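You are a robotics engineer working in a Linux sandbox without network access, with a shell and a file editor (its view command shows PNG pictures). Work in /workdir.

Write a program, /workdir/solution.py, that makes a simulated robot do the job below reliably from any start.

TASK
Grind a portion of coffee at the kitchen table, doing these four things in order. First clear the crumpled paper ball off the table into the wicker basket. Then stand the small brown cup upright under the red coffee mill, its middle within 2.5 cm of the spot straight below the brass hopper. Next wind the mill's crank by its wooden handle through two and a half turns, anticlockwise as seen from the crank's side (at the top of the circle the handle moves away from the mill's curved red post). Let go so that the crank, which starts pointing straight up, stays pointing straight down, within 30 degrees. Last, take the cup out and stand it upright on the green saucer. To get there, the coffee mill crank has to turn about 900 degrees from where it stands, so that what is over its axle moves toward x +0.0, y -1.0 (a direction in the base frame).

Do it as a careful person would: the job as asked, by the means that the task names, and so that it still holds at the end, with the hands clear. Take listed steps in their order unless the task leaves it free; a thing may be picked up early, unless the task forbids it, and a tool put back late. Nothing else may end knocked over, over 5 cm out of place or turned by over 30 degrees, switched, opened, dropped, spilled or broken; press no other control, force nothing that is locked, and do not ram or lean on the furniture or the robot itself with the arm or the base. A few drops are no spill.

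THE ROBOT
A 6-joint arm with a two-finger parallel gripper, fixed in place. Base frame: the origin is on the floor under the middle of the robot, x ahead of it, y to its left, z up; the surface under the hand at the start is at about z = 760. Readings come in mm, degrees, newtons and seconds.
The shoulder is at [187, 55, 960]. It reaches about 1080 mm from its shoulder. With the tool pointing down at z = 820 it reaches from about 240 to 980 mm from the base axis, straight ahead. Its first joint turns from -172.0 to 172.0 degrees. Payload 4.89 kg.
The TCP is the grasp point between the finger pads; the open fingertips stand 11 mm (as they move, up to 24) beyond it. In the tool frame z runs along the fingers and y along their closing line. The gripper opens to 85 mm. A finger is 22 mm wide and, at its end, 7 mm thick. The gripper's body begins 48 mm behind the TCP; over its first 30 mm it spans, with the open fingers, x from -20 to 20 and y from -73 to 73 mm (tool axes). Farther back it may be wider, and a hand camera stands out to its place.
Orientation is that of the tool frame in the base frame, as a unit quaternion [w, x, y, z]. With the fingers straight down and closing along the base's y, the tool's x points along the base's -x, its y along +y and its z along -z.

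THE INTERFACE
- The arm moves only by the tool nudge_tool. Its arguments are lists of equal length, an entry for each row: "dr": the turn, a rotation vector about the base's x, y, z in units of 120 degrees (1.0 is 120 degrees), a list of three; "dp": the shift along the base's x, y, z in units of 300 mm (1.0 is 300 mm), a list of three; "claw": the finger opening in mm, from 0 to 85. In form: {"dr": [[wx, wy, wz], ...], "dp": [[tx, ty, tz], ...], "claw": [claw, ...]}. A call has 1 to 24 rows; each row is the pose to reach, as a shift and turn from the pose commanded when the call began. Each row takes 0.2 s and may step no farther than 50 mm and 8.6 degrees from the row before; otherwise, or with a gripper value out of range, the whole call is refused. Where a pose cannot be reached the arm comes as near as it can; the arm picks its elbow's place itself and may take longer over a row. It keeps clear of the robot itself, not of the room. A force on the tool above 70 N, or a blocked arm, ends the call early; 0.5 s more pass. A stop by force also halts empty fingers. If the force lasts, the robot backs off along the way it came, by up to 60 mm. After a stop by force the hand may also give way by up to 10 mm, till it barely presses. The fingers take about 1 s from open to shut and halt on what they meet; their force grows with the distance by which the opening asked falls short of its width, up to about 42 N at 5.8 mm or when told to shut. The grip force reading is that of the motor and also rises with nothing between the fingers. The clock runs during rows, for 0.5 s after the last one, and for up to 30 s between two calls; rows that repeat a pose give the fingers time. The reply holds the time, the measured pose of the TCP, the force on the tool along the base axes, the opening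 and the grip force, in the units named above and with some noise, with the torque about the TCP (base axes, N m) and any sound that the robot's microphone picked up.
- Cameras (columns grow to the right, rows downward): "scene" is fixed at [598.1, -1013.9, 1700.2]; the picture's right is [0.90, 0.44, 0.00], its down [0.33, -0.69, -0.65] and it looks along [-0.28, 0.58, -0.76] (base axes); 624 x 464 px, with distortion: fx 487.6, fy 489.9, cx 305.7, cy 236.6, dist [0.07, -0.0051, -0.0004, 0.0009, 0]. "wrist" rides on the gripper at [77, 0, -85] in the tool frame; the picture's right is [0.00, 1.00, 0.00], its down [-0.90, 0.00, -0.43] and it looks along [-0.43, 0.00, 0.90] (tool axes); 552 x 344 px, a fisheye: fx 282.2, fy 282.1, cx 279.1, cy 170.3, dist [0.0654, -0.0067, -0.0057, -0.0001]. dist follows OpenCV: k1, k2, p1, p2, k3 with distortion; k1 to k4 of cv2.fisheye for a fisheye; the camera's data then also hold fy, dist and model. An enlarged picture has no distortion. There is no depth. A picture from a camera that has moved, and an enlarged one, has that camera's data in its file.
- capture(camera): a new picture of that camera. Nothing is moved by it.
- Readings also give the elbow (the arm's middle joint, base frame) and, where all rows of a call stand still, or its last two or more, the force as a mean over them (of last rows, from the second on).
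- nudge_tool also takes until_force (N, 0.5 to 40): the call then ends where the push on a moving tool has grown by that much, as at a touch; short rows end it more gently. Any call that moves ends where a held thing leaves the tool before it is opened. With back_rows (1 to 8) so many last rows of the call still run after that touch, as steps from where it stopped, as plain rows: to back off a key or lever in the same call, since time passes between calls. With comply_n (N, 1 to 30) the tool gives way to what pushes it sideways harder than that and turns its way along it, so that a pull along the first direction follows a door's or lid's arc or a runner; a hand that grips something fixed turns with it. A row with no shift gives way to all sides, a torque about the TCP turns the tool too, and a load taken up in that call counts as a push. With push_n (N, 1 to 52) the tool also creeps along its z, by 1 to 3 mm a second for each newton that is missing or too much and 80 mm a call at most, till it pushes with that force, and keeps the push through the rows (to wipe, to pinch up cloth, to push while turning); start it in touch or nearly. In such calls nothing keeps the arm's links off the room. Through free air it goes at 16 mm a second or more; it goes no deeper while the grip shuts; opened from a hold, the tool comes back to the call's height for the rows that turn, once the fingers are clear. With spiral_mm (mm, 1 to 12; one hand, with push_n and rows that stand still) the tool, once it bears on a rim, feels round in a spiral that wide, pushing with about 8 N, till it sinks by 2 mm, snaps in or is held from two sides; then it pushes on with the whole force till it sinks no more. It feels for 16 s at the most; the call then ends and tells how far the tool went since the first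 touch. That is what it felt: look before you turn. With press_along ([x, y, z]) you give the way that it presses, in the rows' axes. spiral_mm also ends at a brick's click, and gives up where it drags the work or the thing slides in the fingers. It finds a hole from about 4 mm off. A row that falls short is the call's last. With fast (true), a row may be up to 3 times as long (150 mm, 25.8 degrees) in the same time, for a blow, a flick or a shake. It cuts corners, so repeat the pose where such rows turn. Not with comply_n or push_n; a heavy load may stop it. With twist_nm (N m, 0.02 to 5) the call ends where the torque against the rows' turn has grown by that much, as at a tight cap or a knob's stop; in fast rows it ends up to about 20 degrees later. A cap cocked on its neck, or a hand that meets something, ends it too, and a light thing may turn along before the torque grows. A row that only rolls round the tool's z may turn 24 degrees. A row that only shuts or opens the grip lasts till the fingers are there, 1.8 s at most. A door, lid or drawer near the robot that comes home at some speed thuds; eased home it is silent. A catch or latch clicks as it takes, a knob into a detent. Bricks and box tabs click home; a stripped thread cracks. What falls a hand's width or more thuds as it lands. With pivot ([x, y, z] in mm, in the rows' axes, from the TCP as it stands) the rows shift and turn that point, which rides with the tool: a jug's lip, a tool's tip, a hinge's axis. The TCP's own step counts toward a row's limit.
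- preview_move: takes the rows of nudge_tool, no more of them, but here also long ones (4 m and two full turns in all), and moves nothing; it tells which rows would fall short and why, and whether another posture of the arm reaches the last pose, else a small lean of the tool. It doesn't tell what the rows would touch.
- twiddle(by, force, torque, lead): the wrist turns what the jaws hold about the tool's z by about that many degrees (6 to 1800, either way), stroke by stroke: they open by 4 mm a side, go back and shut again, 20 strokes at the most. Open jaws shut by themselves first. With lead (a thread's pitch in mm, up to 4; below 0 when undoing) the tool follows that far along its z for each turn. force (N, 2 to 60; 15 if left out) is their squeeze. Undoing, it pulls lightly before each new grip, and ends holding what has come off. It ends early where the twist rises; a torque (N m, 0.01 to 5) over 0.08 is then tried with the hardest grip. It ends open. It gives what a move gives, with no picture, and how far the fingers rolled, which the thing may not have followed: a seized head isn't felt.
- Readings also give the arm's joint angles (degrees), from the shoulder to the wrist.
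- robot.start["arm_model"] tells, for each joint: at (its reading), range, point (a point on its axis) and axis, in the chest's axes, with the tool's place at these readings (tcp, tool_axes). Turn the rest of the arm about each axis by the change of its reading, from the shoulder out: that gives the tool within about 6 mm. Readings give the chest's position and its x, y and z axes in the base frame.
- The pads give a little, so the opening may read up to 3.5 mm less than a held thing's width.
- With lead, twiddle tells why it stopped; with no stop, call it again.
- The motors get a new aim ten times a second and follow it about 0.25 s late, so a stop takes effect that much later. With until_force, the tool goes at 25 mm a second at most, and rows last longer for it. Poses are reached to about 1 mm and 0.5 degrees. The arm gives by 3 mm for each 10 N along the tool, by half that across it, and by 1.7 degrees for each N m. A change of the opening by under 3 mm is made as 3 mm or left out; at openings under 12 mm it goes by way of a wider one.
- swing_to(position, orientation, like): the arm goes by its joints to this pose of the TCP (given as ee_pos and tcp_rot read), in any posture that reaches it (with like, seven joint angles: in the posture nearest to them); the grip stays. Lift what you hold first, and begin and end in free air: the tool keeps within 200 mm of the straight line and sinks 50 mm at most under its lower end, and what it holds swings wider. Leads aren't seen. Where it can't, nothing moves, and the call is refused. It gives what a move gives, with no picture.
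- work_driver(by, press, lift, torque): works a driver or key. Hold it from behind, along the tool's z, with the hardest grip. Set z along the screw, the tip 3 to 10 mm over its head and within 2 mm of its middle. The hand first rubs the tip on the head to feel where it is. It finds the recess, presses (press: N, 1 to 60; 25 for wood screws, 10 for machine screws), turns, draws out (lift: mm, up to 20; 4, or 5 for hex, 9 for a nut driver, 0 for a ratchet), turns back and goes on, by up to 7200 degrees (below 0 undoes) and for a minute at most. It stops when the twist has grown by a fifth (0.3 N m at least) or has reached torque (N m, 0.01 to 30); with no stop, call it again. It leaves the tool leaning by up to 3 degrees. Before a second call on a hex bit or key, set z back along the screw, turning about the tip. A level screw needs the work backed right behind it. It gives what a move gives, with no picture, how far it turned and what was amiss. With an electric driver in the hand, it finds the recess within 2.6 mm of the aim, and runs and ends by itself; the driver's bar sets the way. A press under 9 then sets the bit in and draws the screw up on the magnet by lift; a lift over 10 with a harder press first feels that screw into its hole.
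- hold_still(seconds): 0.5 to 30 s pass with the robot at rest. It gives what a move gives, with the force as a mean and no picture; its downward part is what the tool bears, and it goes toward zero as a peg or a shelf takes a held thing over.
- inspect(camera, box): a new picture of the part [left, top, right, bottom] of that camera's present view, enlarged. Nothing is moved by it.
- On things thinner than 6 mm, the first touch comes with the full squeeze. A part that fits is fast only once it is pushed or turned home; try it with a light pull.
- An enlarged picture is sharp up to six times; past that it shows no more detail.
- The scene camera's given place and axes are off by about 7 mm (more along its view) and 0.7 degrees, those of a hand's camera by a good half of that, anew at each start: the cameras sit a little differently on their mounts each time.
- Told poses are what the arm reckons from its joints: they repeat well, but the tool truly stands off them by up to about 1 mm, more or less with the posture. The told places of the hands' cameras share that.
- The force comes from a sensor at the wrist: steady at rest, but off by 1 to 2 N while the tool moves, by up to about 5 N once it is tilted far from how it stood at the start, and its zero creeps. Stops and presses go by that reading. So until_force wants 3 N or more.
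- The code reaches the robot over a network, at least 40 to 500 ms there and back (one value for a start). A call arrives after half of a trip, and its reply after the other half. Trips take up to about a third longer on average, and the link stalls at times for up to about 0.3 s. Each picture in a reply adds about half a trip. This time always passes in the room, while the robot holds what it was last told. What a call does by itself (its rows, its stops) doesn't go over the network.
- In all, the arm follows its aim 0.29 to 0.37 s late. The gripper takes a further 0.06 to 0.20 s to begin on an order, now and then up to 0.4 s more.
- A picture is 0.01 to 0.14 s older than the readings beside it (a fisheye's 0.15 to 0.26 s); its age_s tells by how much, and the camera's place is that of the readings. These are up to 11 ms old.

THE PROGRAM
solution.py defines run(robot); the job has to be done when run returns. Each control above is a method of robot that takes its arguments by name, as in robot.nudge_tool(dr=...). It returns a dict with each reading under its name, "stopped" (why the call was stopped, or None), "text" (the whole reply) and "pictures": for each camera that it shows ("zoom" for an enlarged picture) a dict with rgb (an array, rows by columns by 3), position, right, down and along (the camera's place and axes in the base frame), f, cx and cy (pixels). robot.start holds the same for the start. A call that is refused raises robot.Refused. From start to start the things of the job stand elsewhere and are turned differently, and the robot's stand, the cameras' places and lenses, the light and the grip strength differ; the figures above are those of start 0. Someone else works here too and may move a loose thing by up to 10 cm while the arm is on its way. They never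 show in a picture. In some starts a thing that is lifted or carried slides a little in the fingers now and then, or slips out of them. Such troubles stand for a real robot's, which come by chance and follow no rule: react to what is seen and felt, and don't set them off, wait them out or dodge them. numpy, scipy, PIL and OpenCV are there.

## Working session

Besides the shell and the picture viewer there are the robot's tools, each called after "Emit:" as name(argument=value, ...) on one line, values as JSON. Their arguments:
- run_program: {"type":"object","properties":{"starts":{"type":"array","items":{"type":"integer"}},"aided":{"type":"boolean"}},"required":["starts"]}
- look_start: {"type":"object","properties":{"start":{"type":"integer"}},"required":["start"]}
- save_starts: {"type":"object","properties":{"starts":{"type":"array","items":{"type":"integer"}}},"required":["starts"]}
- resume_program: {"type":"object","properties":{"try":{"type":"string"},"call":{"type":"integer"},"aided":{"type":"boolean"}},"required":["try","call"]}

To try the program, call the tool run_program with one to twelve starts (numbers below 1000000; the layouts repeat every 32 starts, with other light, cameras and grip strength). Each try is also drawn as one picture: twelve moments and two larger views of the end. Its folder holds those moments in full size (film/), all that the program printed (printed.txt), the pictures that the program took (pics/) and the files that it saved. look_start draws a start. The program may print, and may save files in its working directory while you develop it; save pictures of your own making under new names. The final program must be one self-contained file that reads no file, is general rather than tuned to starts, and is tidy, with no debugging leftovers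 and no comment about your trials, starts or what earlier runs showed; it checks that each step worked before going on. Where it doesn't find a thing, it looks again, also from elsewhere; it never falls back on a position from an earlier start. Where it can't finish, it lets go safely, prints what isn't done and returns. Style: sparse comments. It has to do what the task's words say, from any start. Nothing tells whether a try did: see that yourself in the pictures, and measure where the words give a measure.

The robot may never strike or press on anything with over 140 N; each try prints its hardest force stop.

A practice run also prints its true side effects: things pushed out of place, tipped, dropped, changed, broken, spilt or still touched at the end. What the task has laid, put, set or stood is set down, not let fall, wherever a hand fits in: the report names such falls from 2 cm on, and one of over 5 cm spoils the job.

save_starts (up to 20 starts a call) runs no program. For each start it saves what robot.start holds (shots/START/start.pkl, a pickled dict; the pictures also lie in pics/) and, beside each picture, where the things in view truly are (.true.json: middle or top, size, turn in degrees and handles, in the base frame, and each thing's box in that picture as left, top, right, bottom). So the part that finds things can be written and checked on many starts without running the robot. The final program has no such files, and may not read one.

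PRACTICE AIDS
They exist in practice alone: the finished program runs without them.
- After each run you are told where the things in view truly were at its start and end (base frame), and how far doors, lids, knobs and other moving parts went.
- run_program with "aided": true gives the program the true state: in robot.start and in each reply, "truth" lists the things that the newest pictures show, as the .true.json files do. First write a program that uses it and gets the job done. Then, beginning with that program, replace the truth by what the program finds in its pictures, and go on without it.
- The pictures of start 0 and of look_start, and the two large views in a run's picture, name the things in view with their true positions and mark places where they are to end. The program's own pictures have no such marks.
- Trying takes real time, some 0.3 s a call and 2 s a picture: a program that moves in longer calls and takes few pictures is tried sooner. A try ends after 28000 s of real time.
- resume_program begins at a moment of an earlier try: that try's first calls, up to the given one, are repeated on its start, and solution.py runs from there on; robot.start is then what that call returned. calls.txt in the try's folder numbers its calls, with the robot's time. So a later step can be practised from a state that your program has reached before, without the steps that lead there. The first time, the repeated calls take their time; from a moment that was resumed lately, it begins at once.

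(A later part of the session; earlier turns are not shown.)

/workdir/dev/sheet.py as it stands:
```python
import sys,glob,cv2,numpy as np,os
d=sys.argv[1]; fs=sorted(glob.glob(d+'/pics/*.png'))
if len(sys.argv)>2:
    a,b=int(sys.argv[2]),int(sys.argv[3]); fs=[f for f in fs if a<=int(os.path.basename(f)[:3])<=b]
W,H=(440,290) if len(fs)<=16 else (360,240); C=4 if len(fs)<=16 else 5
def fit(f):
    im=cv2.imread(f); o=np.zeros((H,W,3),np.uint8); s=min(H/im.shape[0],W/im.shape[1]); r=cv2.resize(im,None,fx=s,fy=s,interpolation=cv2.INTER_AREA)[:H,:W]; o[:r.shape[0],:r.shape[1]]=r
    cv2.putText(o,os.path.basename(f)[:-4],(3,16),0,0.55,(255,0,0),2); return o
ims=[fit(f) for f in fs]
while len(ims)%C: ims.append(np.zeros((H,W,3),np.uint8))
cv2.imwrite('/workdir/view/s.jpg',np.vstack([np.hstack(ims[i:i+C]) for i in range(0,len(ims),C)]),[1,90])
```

Emit:
run_program(starts=[32,37,44,47,60,54], aided=true)

```text
start 32: the program ran to its end; ended at 25 s after 16 calls; force stops 0; side effects: none; picture: runs/012_start32/film.png
truly, at the start (base frame, mm): paper ball middle [220.0, -781.0, 778.0], turned 56.0 degrees; wicker basket middle [240.0, -365.0, 812.0], turned -101.0 degrees; coffee cup middle [430.0, -530.0, 789.0], turned -63.0 degrees; spot under the coffee mill top [470.0, -445.0, 760.0], turned 0.0 degrees; coffee mill crank middle [550.0, -445.0, 963.0], turned to 0.0 degrees (shut 0.0, open 360.0); glass saucer middle [600.0, -600.0, 771.0], turned 0.0 degrees; nutcracker lever middle [730.0, -410.0, 950.0], turned to 0.0 degrees (shut 0.0, open 76.0)
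truly, at the end (base frame, mm): paper ball middle [220.0, -781.0, 778.0], turned 56.0 degrees; wicker basket middle [240.0, -365.0, 812.0], turned -101.0 degrees; coffee cup middle [430.0, -530.0, 789.0], turned -63.0 degrees; spot under the coffee mill top [470.0, -445.0, 760.0], turned 0.0 degrees; coffee mill crank middle [550.0, -445.0, 963.0], turned to 0.0 degrees (shut 0.0, open 360.0); glass saucer middle [600.0, -600.0, 771.0], turned 0.0 degrees; nutcracker lever middle [730.0, -410.0, 950.0], turned to 0.0 degrees (shut 0.0, open 76.0)
truly, parts that move: coffee mill crank turns from 0 (shut) to 360 (open) degrees: 0 at the start, 0 to 0 on the way, 0 at the end; nutcracker lever turns from 0 (shut) to 76 (open) degrees: 0 at the start, 0 to 0 on the way, 0 at the end
120 220 [ -84.   32.   35.   61.   85. -143.] minz 417.26163023235495 None [-0.6  0.4 -0.2]
80 220 [ -90.   13.   62.   73.   83. -109.] minz 465.5581434973817 None [0.1 0.3 0.3]
40 220 [-90.  -2.  81.  82.  83. -68.] minz 465.8755890967607 None [-0.3  0.3  0.1]
0 220 [-79. -10.  89.  86.  88. -18.] minz 465.8755607553451 None [-0.   0.5  0.1]
-40 220 [-65.  -3.  82.  86.  95.  36.] minz 465.57066521955403 None [ 0.4  0.1 -0.3]
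-80 220 [-58.  13.  63.  78.  98.  83.] minz 464.86810529866716 None [-0.6  0.2  0. ]
-120 220 [-60.  32.  36.  64.  96. 121.] minz 465.2357103205775 None [0.1 0.  0.2]

start 37: the program ran to its end; ended at 30 s after 16 calls; force stops 0; side effects: none; picture: runs/012_start37/film.png
truly, at the start (base frame, mm): paper ball middle [922.0, -31.0, 778.0], turned -21.0 degrees; wicker basket middle [540.0, -198.0, 812.0], turned 99.0 degrees; coffee cup middle [523.0, 28.0, 789.0], turned -130.0 degrees; spot under the coffee mill top [595.0, 220.0, 760.0], turned 90.0 degrees; coffee mill crank middle [595.0, 300.0, 963.0], turned to 0.0 degrees (shut 0.0, open 360.0); glass saucer middle [750.0, 350.0, 771.0], turned 90.0 degrees; nutcracker lever middle [560.0, 480.0, 950.0], turned to 0.0 degrees (shut 0.0, open 76.0); mortar middle [820.0, 130.0, 804.0], turned 90.0 degrees
truly, at the end (base frame, mm): paper ball middle [922.0, -31.0, 778.0], turned -21.0 degrees; wicker basket middle [540.0, -198.0, 812.0], turned 99.0 degrees; coffee cup middle [523.0, 28.0, 789.0], turned -130.0 degrees; spot under the coffee mill top [595.0, 220.0, 760.0], turned 90.0 degrees; coffee mill crank middle [595.0, 300.0, 963.0], turned to 0.0 degrees (shut 0.0, open 360.0); glass saucer middle [750.0, 350.0, 771.0], turned 90.0 degrees; nutcracker lever middle [560.0, 480.0, 950.0], turned to 0.0 degrees (shut 0.0, open 76.0); mortar middle [820.0, 130.0, 804.0], turned 90.0 degrees
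truly, parts that move: coffee mill crank turns from 0 (shut) to 360 (open) degrees: 0 at the start, 0 to 0 on the way, 0 at the end; nutcracker lever turns from 0 (shut) to 76 (open) degrees: 0 at the start, 0 to 0 on the way, 0 at the end
120 220 [ -13.   37.   26.   57.   85. -142.] minz 358.92754520629046 None [ 0.1 -0.4 -0.4]
80 220 [ -19.   17.   58.   72.   83. -108.] minz 464.7156102240508 None [ 0.4 -0.1  0.1]
40 220 [-18.   1.  78.  82.  83. -67.] minz 465.90857106600333 None [-0.3 -0.3 -0.1]
0 220 [ -8.  -6.  86.  87.  88. -17.] minz 465.83134471718813 None [-0.3 -0.6  0.6]
-40 220 [ 6.  1. 79. 86. 94. 36.] minz 465.90854532890444 None [-0.3 -0.2  0.2]
-80 220 [12. 17. 59. 77. 97. 83.] minz 465.5152579606115 None [-0.2 -0.1  0.3]
-120 220 [ 10.  37.  27.  60.  96. 121.] minz 465.9085651759972 None [-0.5 -0.3  0.2]

start 44: the program ran to its end; ended at 28 s after 16 calls; force stops 0; side effects: none; picture: runs/012_start44/film.png
truly, at the start (base frame, mm): paper ball middle [820.0, -408.0, 778.0], turned 141.0 degrees; wicker basket middle [400.0, -211.0, 812.0], turned -162.0 degrees; coffee cup middle [691.0, -72.0, 789.0], turned -161.0 degrees; spot under the coffee mill top [718.0, 18.0, 760.0], turned 45.0 degrees; coffee mill crank middle [774.0, 74.0, 963.0], turned to 0.0 degrees (shut 0.0, open 360.0); glass saucer middle [919.0, 0.0, 771.0], turned 45.0 degrees
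truly, at the end (base frame, mm): paper ball middle [820.0, -408.0, 778.0], turned 141.0 degrees; wicker basket middle [400.0, -211.0, 812.0], turned -162.0 degrees; coffee cup middle [691.0, -72.0, 789.0], turned -161.0 degrees; spot under the coffee mill top [718.0, 18.0, 760.0], turned 45.0 degrees; coffee mill crank middle [774.0, 74.0, 963.0], turned to 0.0 degrees (shut 0.0, open 360.0); glass saucer middle [919.0, 0.0, 771.0], turned 45.0 degrees; nutcracker lever middle [877.0, 226.0, 950.0], turned to 0.0 degrees (shut 0.0, open 76.0)
truly, parts that move: coffee mill crank turns from 0 (shut) to 360 (open) degrees: 0 at the start, 0 to 0 on the way, 0 at the end; nutcracker lever turns from 0 (shut) to 76 (open) degrees: 0 at the start, 0 to 0 on the way, 0 at the end
120 220 [ -33.   44.   14.   52.   85. -142.] minz 430.72035141952347 None [-0.7  0.  -0.7]
80 220 [ -38.   20.   54.   72.   83. -107.] minz 464.53986363558124 None [ 0.1  0.  -0.3]
40 220 [-37.   3.  75.  82.  83. -66.] minz 465.3273224945631 None [ 0.3 -0.3 -0.5]
0 220 [-27.  -4.  83.  87.  88. -16.] minz 465.55863354477174 None [-0.1 -0.1  0.2]
-40 220 [-14.   3.  76.  85.  94.  37.] minz 465.88517089542256 None [-0.1  0.2  0.1]
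-80 220 [-9. 20. 55. 76. 97. 82.] minz 465.8851493330146 None [-0.4 -0.2 -0.6]
-120 220 [-10.  43.  16.  55.  96. 121.] minz 465.1831748849984 None [-0.1  0.1 -0.4]

start 47: the program ran to its end; ended at 27 s after 16 calls; force stops 0; side effects: none; picture: runs/012_start47/film.png
truly, at the start (base frame, mm): paper ball middle [535.0, -576.0, 778.0], turned -93.0 degrees; wicker basket middle [291.0, -501.0, 812.0], turned 45.0 degrees; coffee cup middle [435.0, -255.0, 789.0], turned 74.0 degrees; spot under the coffee mill top [541.0, -230.0, 760.0], turned 45.0 degrees; coffee mill crank middle [597.0, -174.0, 963.0], turned to 0.0 degrees (shut 0.0, open 360.0); glass saucer middle [742.0, -248.0, 771.0], turned 45.0 degrees; nutcracker lever middle [700.0, -21.0, 950.0], turned to 0.0 degrees (shut 0.0, open 76.0); pastry press lever middle [853.0, 165.0, 943.0], turned to 0.0 degrees (shut 0.0, open 76.0); nutcracker middle [727.0, -48.0, 801.0], turned 45.0 degrees
truly, at the end (base frame, mm): paper ball middle [535.0, -576.0, 778.0], turned -93.0 degrees; wicker basket middle [291.0, -501.0, 812.0], turned 45.0 degrees; coffee cup middle [435.0, -255.0, 789.0], turned 74.0 degrees; spot under the coffee mill top [541.0, -230.0, 760.0], turned 45.0 degrees; coffee mill crank middle [597.0, -174.0, 963.0], turned to 0.0 degrees (shut 0.0, open 360.0); glass saucer middle [742.0, -248.0, 771.0], turned 45.0 degrees; nutcracker lever middle [700.0, -21.0, 950.0], turned to 0.0 degrees (shut 0.0, open 76.0); mortar middle [636.0, -453.0, 804.0], turned 45.0 degrees
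truly, parts that move: coffee mill crank turns from 0 (shut) to 360 (open) degrees: 0 at the start, 0 to 0 on the way, 0 at the end; nutcracker lever turns from 0 (shut) to 76 (open) degrees: 0 at the start, 0 to 0 on the way, 0 at the end; pastry press lever turns from 0 (shut) to 76 (open) degrees: 0 at the start, 0 to 0 on the way, 0 at the end
120 220 [ -63.   29.   39.   62.   86. -144.] minz 384.4453201026074 None [-0.1 -0.1  0.1]
80 220 [ -69.   11.   65.   74.   83. -110.] minz 464.72632000961494 None [ 0.4 -0.3 -0.1]
40 220 [-69.  -4.  83.  81.  83. -69.] minz 464.8752491615196 None [0.3 0.5 0.2]
0 220 [-58. -11.  90.  86.  88. -18.] minz 465.56543699544 None [0.2 0.3 0.1]
-40 220 [-43.  -4.  84.  86.  94.  36.] minz 465.6114440228655 None [0.3 0.3 0.1]
-80 220 [-37.  11.  66.  78.  97.  83.] minz 465.47162012782564 None [ 0.2  0.2 -0. ]
-120 220 [-39.  29.  41.  65.  96. 121.] minz 465.1304538186712 None [ 0.2 -0.  -0.7]

start 60: the program ran to its end; ended at 26 s after 16 calls; force stops 0; side effects: none; picture: runs/012_start60/film.png
truly, at the start (base frame, mm): paper ball middle [824.0, -31.0, 778.0], turned 36.0 degrees; wicker basket middle [526.0, -187.0, 812.0], turned -73.0 degrees; coffee cup middle [467.0, 20.0, 789.0], turned 26.0 degrees; spot under the coffee mill top [595.0, 220.0, 760.0], turned 90.0 degrees; coffee mill crank middle [595.0, 300.0, 963.0], turned to 0.0 degrees (shut 0.0, open 360.0); glass saucer middle [750.0, 350.0, 771.0], turned 90.0 degrees; kitchen roll middle [630.0, -410.0, 880.0], turned 90.0 degrees
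truly, at the end (base frame, mm): paper ball middle [824.0, -31.0, 778.0], turned 36.0 degrees; wicker basket middle [526.0, -187.0, 812.0], turned -73.0 degrees; coffee cup middle [467.0, 20.0, 789.0], turned 26.0 degrees; spot under the coffee mill top [595.0, 220.0, 760.0], turned 90.0 degrees; coffee mill crank middle [595.0, 300.0, 963.0], turned to 0.0 degrees (shut 0.0, open 360.0); glass saucer middle [750.0, 350.0, 771.0], turned 90.0 degrees; nutcracker lever middle [560.0, 480.0, 950.0], turned to 0.0 degrees (shut 0.0, open 76.0); mortar middle [820.0, 130.0, 804.0], turned 90.0 degrees
truly, parts that move: coffee mill crank turns from 0 (shut) to 360 (open) degrees: 0 at the start, 0 to 0 on the way, 0 at the end; nutcracker lever turns from 0 (shut) to 76 (open) degrees: 0 at the start, 0 to 0 on the way, 0 at the end
120 220 [ -13.   37.   26.   57.   85. -142.] minz 443.1427600014781 None [ 0.1 -0.   0.2]
80 220 [ -19.   17.   58.   73.   83. -108.] minz 465.55849157818193 None [ 0.1 -0.2  0.1]
40 220 [-18.   1.  78.  82.  83. -67.] minz 465.5585002445057 None [-0.3  0.1  0.3]
0 220 [ -8.  -6.  86.  87.  88. -17.] minz 465.5586213819529 None [ 0.2 -0.6  0.1]
-40 220 [ 6.  1. 79. 86. 94. 37.] minz 465.55857905754556 None [ 0.  -0.2  0.5]
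-80 220 [12. 17. 59. 77. 97. 83.] minz 465.5584791243775 None [0.4 0.  0.1]
-120 220 [ 10.  37.  27.  60.  96. 121.] minz 465.5585179080581 None [-0.7 -0.3  0.4]

start 54: the program ran to its end; ended at 29 s after 15 calls; force stops 0; side effects: none; picture: runs/012_start54/film.png
truly, at the start (base frame, mm): paper ball middle [624.0, 247.0, 778.0], turned -10.0 degrees; wicker basket middle [363.0, 149.0, 812.0], turned 91.0 degrees; coffee cup middle [499.0, 322.0, 789.0], turned 161.0 degrees; spot under the coffee mill top [445.0, 470.0, 760.0], turned 90.0 degrees; coffee mill crank middle [445.0, 550.0, 963.0], turned to 0.0 degrees (shut 0.0, open 360.0); glass saucer middle [600.0, 600.0, 771.0], turned 90.0 degrees
truly, at the end (base frame, mm): paper ball middle [624.0, 247.0, 778.0], turned -10.0 degrees; wicker basket middle [363.0, 149.0, 812.0], turned 91.0 degrees; coffee cup middle [499.0, 322.0, 789.0], turned 161.0 degrees; spot under the coffee mill top [445.0, 470.0, 760.0], turned 90.0 degrees; coffee mill crank middle [445.0, 550.0, 963.0], turned to 0.0 degrees (shut 0.0, open 360.0); glass saucer middle [600.0, 600.0, 771.0], turned 90.0 degrees; mortar middle [670.0, 380.0, 804.0], turned 90.0 degrees
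truly, parts that move: coffee mill crank turns from 0 (shut) to 360 (open) degrees: 0 at the start, 0 to 0 on the way, 0 at the end; nutcracker lever turns from 0 (shut) to 76 (open) degrees: 0 at the start, 0 to 0 on the way, 0 at the end
-120 220 [ 38.  28.  42.  66.  96. 121.] minz 462.30622956223965 None [ 0.2 -0.5 -0.5]
-80 220 [40. 11. 67. 78. 97. 83.] minz 465.3575752650811 None [-0.   0.4 -0.1]
-40 220 [33. -5. 84. 85. 94. 36.] minz 465.54227727741795 None [ 0.1 -0.  -0.3]
0 220 [ 18. -12.  90.  86.  88. -19.] minz 465.94791983381333 None [-0.4 -0.1 -0.4]
40 220 [  7.  -5.  83.  81.  83. -70.] minz 465.6096328427218 None [ 0.2 -0.2 -0.5]
80 220 [   7.   11.   65.   74.   83. -110.] minz 464.7063692384288 None [-0.   0.2 -0.1]
120 220 [  14.   28.   41.   63.   86. -144.] minz 465.32368545605596 None [-0.3  0.2 -0.1]
```

```bash
cd /workdir; ls runs; cat runs/*start44/printed.txt; python3 dev/sheet.py runs/*start44 0 99
```

```text
003_start0
004_start0
005_start0
006_start0
007_start28
008_start11
009_start11
010_start11
011_start11
012_start32
012_start37
012_start44
012_start47
012_start54
012_start60
120 220 [ -33.   44.   14.   52.   85. -142.] minz 430.72035141952347 None [-0.7  0.  -0.7]
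80 220 [ -38.   20.   54.   72.   83. -107.] minz 464.53986363558124 None [ 0.1  0.  -0.3]
40 220 [-37.   3.  75.  82.  83. -66.] minz 465.3273224945631 None [ 0.3 -0.3 -0.5]
0 220 [-27.  -4.  83.  87.  88. -16.] minz 465.55863354477174 None [-0.1 -0.1  0.2]
-40 220 [-14.   3.  76.  85.  94.  37.] minz 465.88517089542256 None [-0.1  0.2  0.1]
-80 220 [-9. 20. 55. 76. 97. 82.] minz 465.8851493330146 None [-0.4 -0.2 -0.6]
-120 220 [-10.  43.  16.  55.  96. 121.] minz 465.1831748849984 None [-0.1  0.1 -0.4]
```

View /workdir/view/s.jpg

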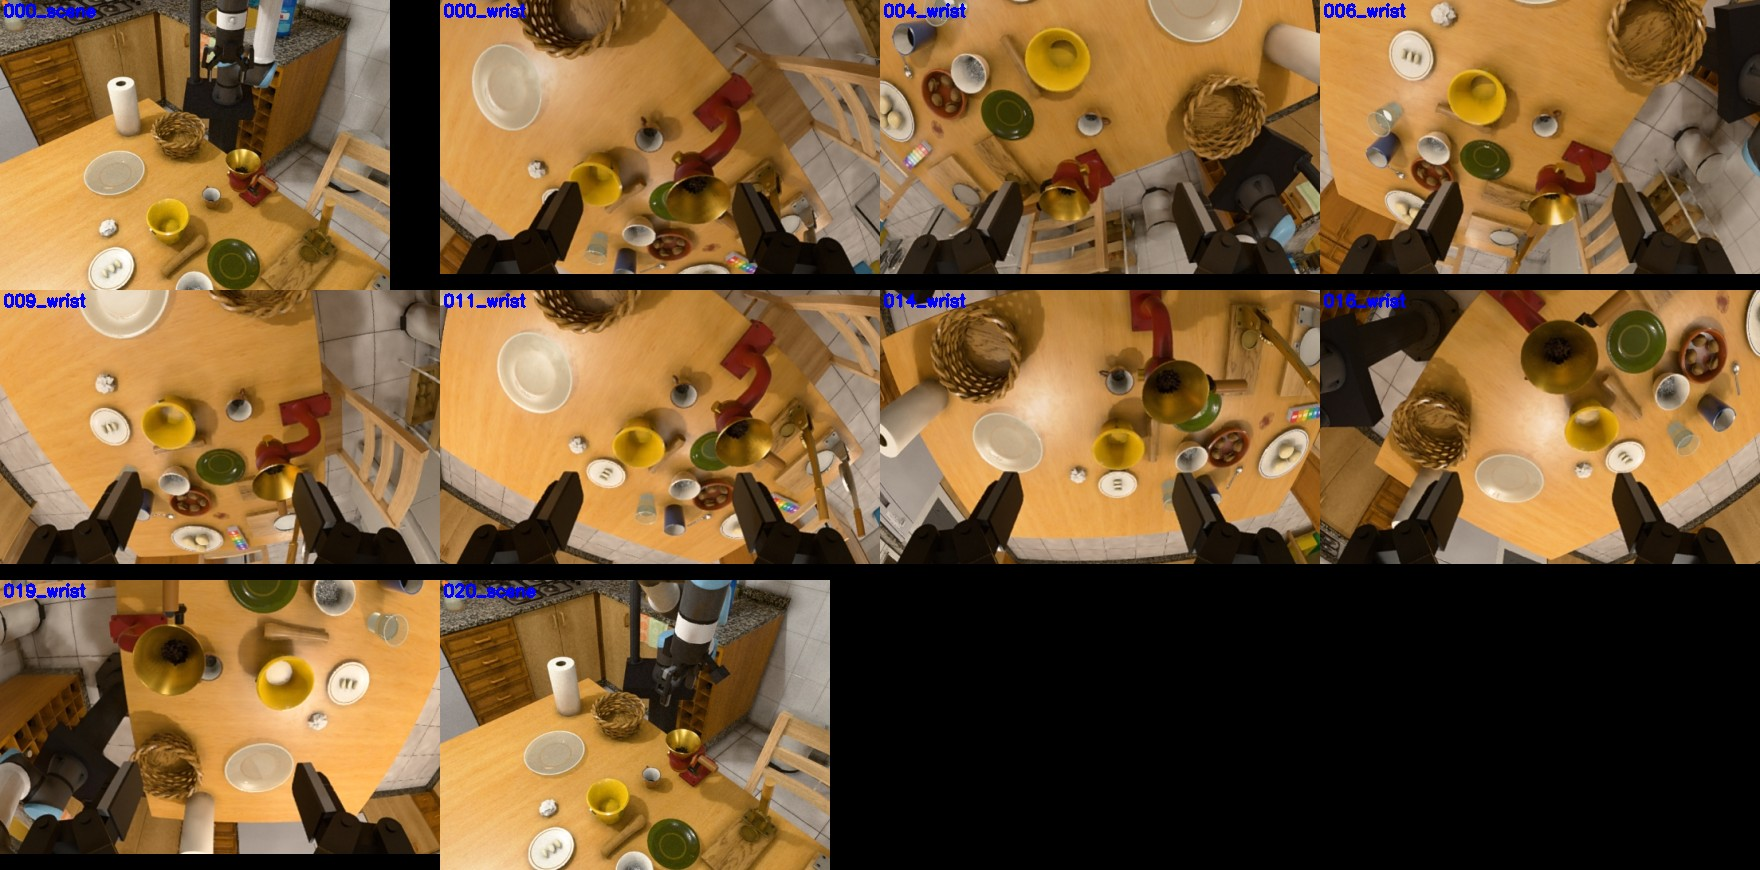

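Emit:
save_starts(starts=[32,33,34,35,36,37,38,39,40,41,42,43,44,45,46,47,48,49,50,51])

```text
shots/32: start.pkl, pics/000_scene.true.json, pics/000_wrist.true.json
shots/33: start.pkl, pics/000_scene.true.json, pics/000_wrist.true.json
shots/34: start.pkl, pics/000_scene.true.json, pics/000_wrist.true.json
shots/35: start.pkl, pics/000_scene.true.json, pics/000_wrist.true.json
shots/36: start.pkl, pics/000_scene.true.json, pics/000_wrist.true.json
shots/37: start.pkl, pics/000_scene.true.json, pics/000_wrist.true.json
shots/38: start.pkl, pics/000_scene.true.json, pics/000_wrist.true.json
shots/39: start.pkl, pics/000_scene.true.json, pics/000_wrist.true.json
shots/40: start.pkl, pics/000_scene.true.json, pics/000_wrist.true.json
shots/41: start.pkl, pics/000_scene.true.json, pics/000_wrist.true.json
shots/42: start.pkl, pics/000_scene.true.json, pics/000_wrist.true.json
shots/43: start.pkl, pics/000_scene.true.json, pics/000_wrist.true.json
shots/44: start.pkl, pics/000_scene.true.json, pics/000_wrist.true.json
shots/45: start.pkl, pics/000_scene.true.json, pics/000_wrist.true.json
shots/46: start.pkl, pics/000_scene.true.json, pics/000_wrist.true.json
shots/47: start.pkl, pics/000_scene.true.json, pics/000_wrist.true.json
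shots/48: start.pkl, pics/000_scene.true.json, pics/000_wrist.true.json
shots/49: start.pkl, pics/000_scene.true.json, pics/000_wrist.true.json
shots/50: start.pkl, pics/000_scene.true.json, pics/000_wrist.true.json
shots/51: start.pkl, pics/000_scene.true.json, pics/000_wrist.true.json
```

Emit:
save_starts(starts=[52,53,54,55,56,57,58,59,60,61,62,63,64,65,66,67,68,69,70,71])

```text
shots/52: start.pkl, pics/000_scene.true.json, pics/000_wrist.true.json
shots/53: start.pkl, pics/000_scene.true.json, pics/000_wrist.true.json
shots/54: start.pkl, pics/000_scene.true.json, pics/000_wrist.true.json
shots/55: start.pkl, pics/000_scene.true.json, pics/000_wrist.true.json
shots/56: start.pkl, pics/000_scene.true.json, pics/000_wrist.true.json
shots/57: start.pkl, pics/000_scene.true.json, pics/000_wrist.true.json
shots/58: start.pkl, pics/000_scene.true.json, pics/000_wrist.true.json
shots/59: start.pkl, pics/000_scene.true.json, pics/000_wrist.true.json
shots/60: start.pkl, pics/000_scene.true.json, pics/000_wrist.true.json
shots/61: start.pkl, pics/000_scene.true.json, pics/000_wrist.true.json
shots/62: start.pkl, pics/000_scene.true.json, pics/000_wrist.true.json
shots/63: start.pkl, pics/000_scene.true.json, pics/000_wrist.true.json
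shots/64: start.pkl, pics/000_scene.true.json, pics/000_wrist.true.json
shots/65: start.pkl, pics/000_scene.true.json, pics/000_wrist.true.json
shots/66: start.pkl, pics/000_scene.true.json, pics/000_wrist.true.json
shots/67: start.pkl, pics/000_scene.true.json, pics/000_wrist.true.json
shots/68: start.pkl, pics/000_scene.true.json, pics/000_wrist.true.json
shots/69: start.pkl, pics/000_scene.true.json, pics/000_wrist.true.json
shots/70: start.pkl, pics/000_scene.true.json, pics/000_wrist.true.json
shots/71: start.pkl, pics/000_scene.true.json, pics/000_wrist.true.json
```

Emit:
save_starts(starts=[72,73,74,75,76,77,78,79,80,81,82,83,84,85,86,87,88,89,90,91])

```text
shots/72: start.pkl, pics/000_scene.true.json, pics/000_wrist.true.json
shots/73: start.pkl, pics/000_scene.true.json, pics/000_wrist.true.json
shots/74: start.pkl, pics/000_scene.true.json, pics/000_wrist.true.json
shots/75: start.pkl, pics/000_scene.true.json, pics/000_wrist.true.json
shots/76: start.pkl, pics/000_scene.true.json, pics/000_wrist.true.json
shots/77: start.pkl, pics/000_scene.true.json, pics/000_wrist.true.json
shots/78: start.pkl, pics/000_scene.true.json, pics/000_wrist.true.json
shots/79: start.pkl, pics/000_scene.true.json, pics/000_wrist.true.json
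shots/80: start.pkl, pics/000_scene.true.json, pics/000_wrist.true.json
shots/81: start.pkl, pics/000_scene.true.json, pics/000_wrist.true.json
shots/82: start.pkl, pics/000_scene.true.json, pics/000_wrist.true.json
shots/83: start.pkl, pics/000_scene.true.json, pics/000_wrist.true.json
shots/84: start.pkl, pics/000_scene.true.json, pics/000_wrist.true.json
shots/85: start.pkl, pics/000_scene.true.json, pics/000_wrist.true.json
shots/86: start.pkl, pics/000_scene.true.json, pics/000_wrist.true.json
shots/87: start.pkl, pics/000_scene.true.json, pics/000_wrist.true.json
shots/88: start.pkl, pics/000_scene.true.json, pics/000_wrist.true.json
shots/89: start.pkl, pics/000_scene.true.json, pics/000_wrist.true.json
shots/90: start.pkl, pics/000_scene.true.json, pics/000_wrist.true.json
shots/91: start.pkl, pics/000_scene.true.json, pics/000_wrist.true.json
```

Emit:
save_starts(starts=[92,93,94,95,96,97,98,99,100,101,102,103,104,105,106,107,108,109,110,111])

```text
shots/92: start.pkl, pics/000_scene.true.json, pics/000_wrist.true.json
shots/93: start.pkl, pics/000_scene.true.json, pics/000_wrist.true.json
shots/94: start.pkl, pics/000_scene.true.json, pics/000_wrist.true.json
shots/95: start.pkl, pics/000_scene.true.json, pics/000_wrist.true.json
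shots/96: start.pkl, pics/000_scene.true.json, pics/000_wrist.true.json
shots/97: start.pkl, pics/000_scene.true.json, pics/000_wrist.true.json
shots/98: start.pkl, pics/000_scene.true.json, pics/000_wrist.true.json
shots/99: start.pkl, pics/000_scene.true.json, pics/000_wrist.true.json
shots/100: start.pkl, pics/000_scene.true.json, pics/000_wrist.true.json
shots/101: start.pkl, pics/000_scene.true.json, pics/000_wrist.true.json
shots/102: start.pkl, pics/000_scene.true.json, pics/000_wrist.true.json
shots/103: start.pkl, pics/000_scene.true.json, pics/000_wrist.true.json
shots/104: start.pkl, pics/000_scene.true.json, pics/000_wrist.true.json
shots/105: start.pkl, pics/000_scene.true.json, pics/000_wrist.true.json
shots/106: start.pkl, pics/000_scene.true.json, pics/000_wrist.true.json
shots/107: start.pkl, pics/000_scene.true.json, pics/000_wrist.true.json
shots/108: start.pkl, pics/000_scene.true.json, pics/000_wrist.true.json
shots/109: start.pkl, pics/000_scene.true.json, pics/000_wrist.true.json
shots/110: start.pkl, pics/000_scene.true.json, pics/000_wrist.true.json
shots/111: start.pkl, pics/000_scene.true.json, pics/000_wrist.true.json
```

```bash
cd /workdir && ls -la . dev src runs | head -100 && cat src/a_base.py src/b_view.py
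```

```text
.:
total 48
drwxr-xr-x   9 agent agent  4096 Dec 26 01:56 .
drwxr-xr-x  22 root  root   4096 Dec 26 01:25 ..
drwxr-xr-x   3 agent agent  4096 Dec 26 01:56 dev
drwxr-xr-x   2 agent agent  4096 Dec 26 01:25 pics
drwxr-xr-x  17 agent agent  4096 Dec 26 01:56 runs
drwxr-xr-x 114 agent agent  4096 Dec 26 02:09 shots
-rw-r--r--   1 agent agent 11297 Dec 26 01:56 solution.py
drwxr-xr-x   2 agent agent  4096 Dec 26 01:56 src
drwxr-xr-x   3 agent agent  4096 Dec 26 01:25 start0
drwxr-xr-x   2 agent agent  4096 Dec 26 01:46 view

dev:
total 52
drwxr-xr-x 3 agent agent 4096 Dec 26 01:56 .
drwxr-xr-x 9 agent agent 4096 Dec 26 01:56 ..
drwxr-xr-x 2 agent agent 4096 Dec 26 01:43 __pycache__
-rw-r--r-- 1 agent agent 1716 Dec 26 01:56 collect.py
-rw-r--r-- 1 agent agent  832 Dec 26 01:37 grid.py
-rw-r--r-- 1 agent agent 5850 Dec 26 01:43 lib.py
-rw-r--r-- 1 agent agent  471 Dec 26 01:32 mont.py
-rw-r--r-- 1 agent agent  745 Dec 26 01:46 sheet.py
-rw-r--r-- 1 agent agent  531 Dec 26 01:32 summ.py
-rw-r--r-- 1 agent agent  923 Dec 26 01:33 summ2.py
-rw-r--r-- 1 agent agent  699 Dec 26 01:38 t1.py
-rw-r--r-- 1 agent agent 1220 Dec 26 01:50 tri.py

runs:
total 68
drwxr-xr-x 17 agent agent 4096 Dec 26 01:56 .
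drwxr-xr-x  9 agent agent 4096 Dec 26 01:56 ..
drwxr-xr-x  4 agent agent 4096 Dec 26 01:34 003_start0
drwxr-xr-x  4 agent agent 4096 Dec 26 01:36 004_start0
drwxr-xr-x  4 agent agent 4096 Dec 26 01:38 005_start0
drwxr-xr-x  4 agent agent 4096 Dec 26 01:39 006_start0
drwxr-xr-x  4 agent agent 4096 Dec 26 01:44 007_start28
drwxr-xr-x  4 agent agent 4096 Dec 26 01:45 008_start11
drwxr-xr-x  4 agent agent 4096 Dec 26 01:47 009_start11
drwxr-xr-x  4 agent agent 4096 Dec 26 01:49 010_start11
drwxr-xr-x  4 agent agent 4096 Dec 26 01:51 011_start11
drwxr-xr-x  4 agent agent 4096 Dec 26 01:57 012_start32
drwxr-xr-x  4 agent agent 4096 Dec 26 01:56 012_start37
drwxr-xr-x  4 agent agent 4096 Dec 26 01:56 012_start44
drwxr-xr-x  4 agent agent 4096 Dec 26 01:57 012_start47
drwxr-xr-x  4 agent agent 4096 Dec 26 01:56 012_start54
drwxr-xr-x  4 agent agent 4096 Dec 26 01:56 012_start60

src:
total 20
drwxr-xr-x 2 agent agent 4096 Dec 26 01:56 .
drwxr-xr-x 9 agent agent 4096 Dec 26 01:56 ..
-rw-r--r-- 1 agent agent 7947 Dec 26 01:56 a_base.py
-rw-r--r-- 1 agent agent 1634 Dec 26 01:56 b_view.py
"""Grind a portion of coffee: paper ball to basket, cup under mill, wind the crank, cup to saucer.

Lengths are in mm and angles in degrees. The mill's frame has its origin on the table below the
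hopper, x along the crank's axle and y toward the post.
"""
import itertools

import cv2
import numpy as np
from scipy import ndimage
from scipy.optimize import least_squares
from scipy.spatial.transform import Rotation

TABLE = 760.0
UP = np.array([0.0, 0.0, 1.0])


class Trouble(Exception):
    """A step cannot go on as planned."""


# ---------------------------------------------------------------- geometry

def unit(v):
    v = np.asarray(v, float)
    return v / np.linalg.norm(v, axis=-1, keepdims=True)


def heading(angle):
    a = np.radians(angle)
    return np.stack([np.cos(a), np.sin(a), np.zeros_like(a)], -1)


def bearing(v):
    return np.degrees(np.arctan2(v[..., 1], v[..., 0]))


def wrap(angle):
    return (angle + 180) % 360 - 180


def gap(a, b):
    return np.linalg.norm((np.asarray(a) - b)[..., :2], axis=-1)


def on_table(p, height=0.0):
    return np.array([p[0], p[1], TABLE + height])


def turn(axis, angle):
    return Rotation.from_rotvec(np.multiply.outer(angle, axis), degrees=True).as_matrix()


def axes(z, x):
    z = unit(z)
    x = unit(x - z * np.sum(x * z, -1, keepdims=True))
    return np.stack([x, np.cross(z, x), z], -1)


def leaning(azimuth, tilt):
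    """Tool axes with the hand leaning toward the azimuth, its camera on that side."""
    out, t = heading(azimuth), np.radians(tilt)
    return axes(-out * np.sin(t) - UP * np.cos(t), out)


def line(a, b, step=20.0, swing=5.0):
    """Poses (positions, axes) from pose a to pose b, both ends included."""
    w = Rotation.from_matrix(b[1] @ a[1].T).as_rotvec(degrees=True)
    n = int(max(np.linalg.norm(b[0] - a[0]) / step, np.linalg.norm(w) / swing)) + 1
    t = np.linspace(0, 1, n + 1)
    return a[0] + t[:, None] * (b[0] - a[0]), turn(w, t) @ a[1]


def joined(*paths):
    return np.concatenate([p[0] for p in paths]), np.concatenate([p[1] for p in paths])


# ---------------------------------------------------------------- arm and hand

class Arm:
    """Closed-form kinematics in the elbow-up posture, and a cover of spheres."""
    UPPER, FORE, SIDE, WRIST, HAND = 425.0, 392.0, 134.0, 100.0, 242.0

    def __init__(self, start):
        model = start['arm_model']
        self.base = np.add(start['chest position'], model['point'][0])
        self.limits = np.delete(model['range'], 2, 0) + [4, -4]
        self.limits[1, 0], self.limits[2] = -35, (12, 150)

    def joints(self, pos, rot):
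        """Joint angles for poses; NaN where a pose is out of reach."""
        x, z = rot[..., 0], rot[..., 2]
        w = pos - self.HAND * z - self.base
        with np.errstate(invalid='ignore'):
            pan = bearing(w) - np.degrees(np.arcsin(self.SIDE / gap(w, 0)))
            ahead, left = heading(pan), heading(pan + 90)
            link = unit(np.cross(z, left))
            w = w - self.WRIST * link
            u, v = np.sum(w * ahead, -1), w[..., 2]
            elbow = np.arccos((u * u + v * v - self.UPPER ** 2 - self.FORE ** 2) / (2 * self.UPPER * self.FORE))
        lift = np.arctan2(u, v) - np.arctan2(self.FORE * np.sin(elbow), self.UPPER + self.FORE * np.cos(elbow))
        pitch = lift + elbow + np.arctan2(link[..., 2], np.sum(link * ahead, -1))
        yaw = np.arccos(np.sum(z * left, -1))
        roll = np.arctan2(np.sum(np.cross(x, link) * z, -1), -np.sum(link * x, -1))
        q = np.stack([pan, *np.degrees([lift, elbow, pitch, yaw, roll])], -1)
        q[~np.all((q >= self.limits[:, 0]) & (q <= self.limits[:, 1]), -1)] = np.nan
        return q

    def chain(self, q):
        """Elbow, forearm end, both wrist centres, TCP and tool axes for joint angles."""
        ahead, left = heading(q[..., 0]), heading(q[..., 0] + 90)
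        lift, elbow, pitch, yaw, roll = np.moveaxis(np.radians(q[..., 1:, None]), -2, 0)
        knee = self.base + self.UPPER * (np.sin(lift) * ahead + np.cos(lift) * UP)
        end = knee + self.FORE * (np.sin(lift + elbow) * ahead + np.cos(lift + elbow) * UP)
        link = np.cos(pitch - lift - elbow) * ahead + np.sin(pitch - lift - elbow) * UP
        first = end + self.SIDE * left
        second = first + self.WRIST * link
        z = np.cos(yaw) * left + np.sin(yaw) * np.cross(left, link)
        x = -np.cos(roll) * link - np.sin(roll) * np.cross(z, link)
        return knee, end, first, second, second + self.HAND * z, axes(z, x)

    def links(self, q):
        """Centres and radii of generous spheres round the forearm and wrist."""
        knee, end, first, second = self.chain(q)[:4]
        spans = [(knee, end, (0.4, 0.6, 0.75, 0.88, 1.0), 70), (end, first, (-0.15, 0.4, 0.7), 52),
                 (first, second, (-0.15, 0.2, 0.6, 1.0), 52)]
        centres = [a + t * (b - a) for a, b, ts, _ in spans for t in ts]
        return np.stack(centres, -2), np.array([r for _, _, ts, r in spans for _ in ts])


def fingertip(opening):
    return np.interp(opening, [0, 30, 60, 85], [24, 23, 19, 11])


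def hand_spheres(opening):
    """Rows of x, y, z and radius in the tool frame that cover the hand and its camera."""
    half, tip = opening / 2, fingertip(opening)
    side = [(x, half + y, tip - z, 0) for x in (-11, 0, 11) for y in (0, 8) for z in (0, 19)]
    side += [(0, half + 4, tip - 36, 12), (0, half + 18, tip - 50, 15), (0, 45 + half / 4, -62, 15),
             (0, 54, -84, 15), (0, 20, -68, 20), (0, 24, -88, 20)]
    side += [(x, y, z, 0) for x, z in ((-54, -81), (-54, -100), (-54, -120), (-32, -81)) for y in (6, 17)]
    side += [(x, 13, z, 0) for x, z in ((88, -83), (98, -107), (76, -117), (65, -93))]
    side += [(30, 18, -103, 3), (-30, 18, -103, 3)]
    side = np.array(side, float)
    middle = [(55, 0, -115, 9)] + [(0, 0, z, 41) for z in range(-135, -280, -24)]
    return np.vstack([side, side * [1, -1, 1, 1], middle])


class Hand:
    """The robot's controls in terms of absolute poses."""

    def __init__(self, robot):
        self.robot = robot
        self.read(robot.start)
        self.pose = self.measured
        self.claw = 85.0

    def read(self, reply):
        w, x, y, z = reply['tcp_rot']
        self.measured = np.array(reply['ee_pos'], float), Rotation.from_quat([x, y, z, w]).as_matrix()
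        self.joints = np.delete(reply['joint angles'], 2)
        self.width = reply['width']
        self.force = np.array(reply['force'], float)

    def follow(self, path, **options):
        """Run through the poses after the path's first; returns why it stopped early, or None."""
        for i in range(1, len(path[0]), 24):
            pos, rot = path[0][i:i + 24], path[1][i:i + 24]
            spin = Rotation.from_matrix(rot @ self.pose[1].T).as_rotvec(degrees=True)
            try:
                reply = self.robot.nudge_tool(dp=((pos - self.pose[0]) / 300).tolist(), dr=(spin / 120).tolist(),
                                              claw=[float(self.claw)] * len(pos), **options)
            except self.robot.Refused as refusal:
                return str(refusal)
            self.read(reply)
            self.pose = pos[-1], rot[-1]
            askew = np.degrees(Rotation.from_matrix(rot[-1] @ self.measured[1].T).magnitude())
            if reply['stopped'] or askew > 5 or np.linalg.norm(pos[-1] - self.measured[0]) > 12:
                self.pose = self.measured
                return reply['stopped'] or 'the arm fell short'
        return None

    def move(self, path, **options):
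        stopped = self.follow(path, **options)
        if stopped:
            raise Trouble(stopped)

    def shift(self, by, step=15.0, **options):
        return self.follow(line(self.pose, (self.pose[0] + by, self.pose[1]), step), **options)

    def grip(self, opening):
        self.claw = float(np.clip(opening, 0, 85))
        self.follow(line(self.pose, self.pose))
        return self.width


# ---------------------------------------------------------------- cameras

class View:
    """One picture with its camera."""

    def __init__(self, data, tool=None):
        self.rgb, self.tool = np.asarray(data['rgb']), tool
        self.told = np.array(data['position'], float), np.array([data[k] for k in ('right', 'down', 'along')]).T
        self.position, self.axes = self.told
        self.focal = np.array([data['f'], data.get('fy', data['f'])])
        self.centre = np.array([data['cx'], data['cy']])
        self.fisheye = data.get('model') == 'fisheye'
        self.dist = np.array(data.get('dist', np.zeros(5)), float)

    def remount(self, error):
        """Correct the told camera pose by a shift and a small turn in the camera's own axes."""
        position, rot = self.told
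        self.position, self.axes = position + rot @ error[:3], rot @ turn(error[3:], 1.0)

    def project(self, points):
        x, y, z = np.moveaxis((points - self.position) @ self.axes, -1, 0)
        if self.fisheye:
            r = np.hypot(x, y) + 1e-9
            t = np.arctan2(r, z)
            scale = t * np.polyval([*self.dist[3::-1], 1], np.minimum(t, 1.4) ** 2) / r
            u, v = x * scale, y * scale
        else:
            k1, k2, p1, p2, k3 = self.dist
            x, y = x / np.maximum(z, 1), y / np.maximum(z, 1)
            r2 = np.minimum(x * x + y * y, 2)
            scale = np.polyval([k3, k2, k1, 1], r2)
            u = x * scale + 2 * p1 * x * y + p2 * (r2 + 2 * x * x)
            v = y * scale + 2 * p2 * x * y + p1 * (r2 + 2 * y * y)
        return np.stack([u, v], -1) * self.focal + self.centre
```

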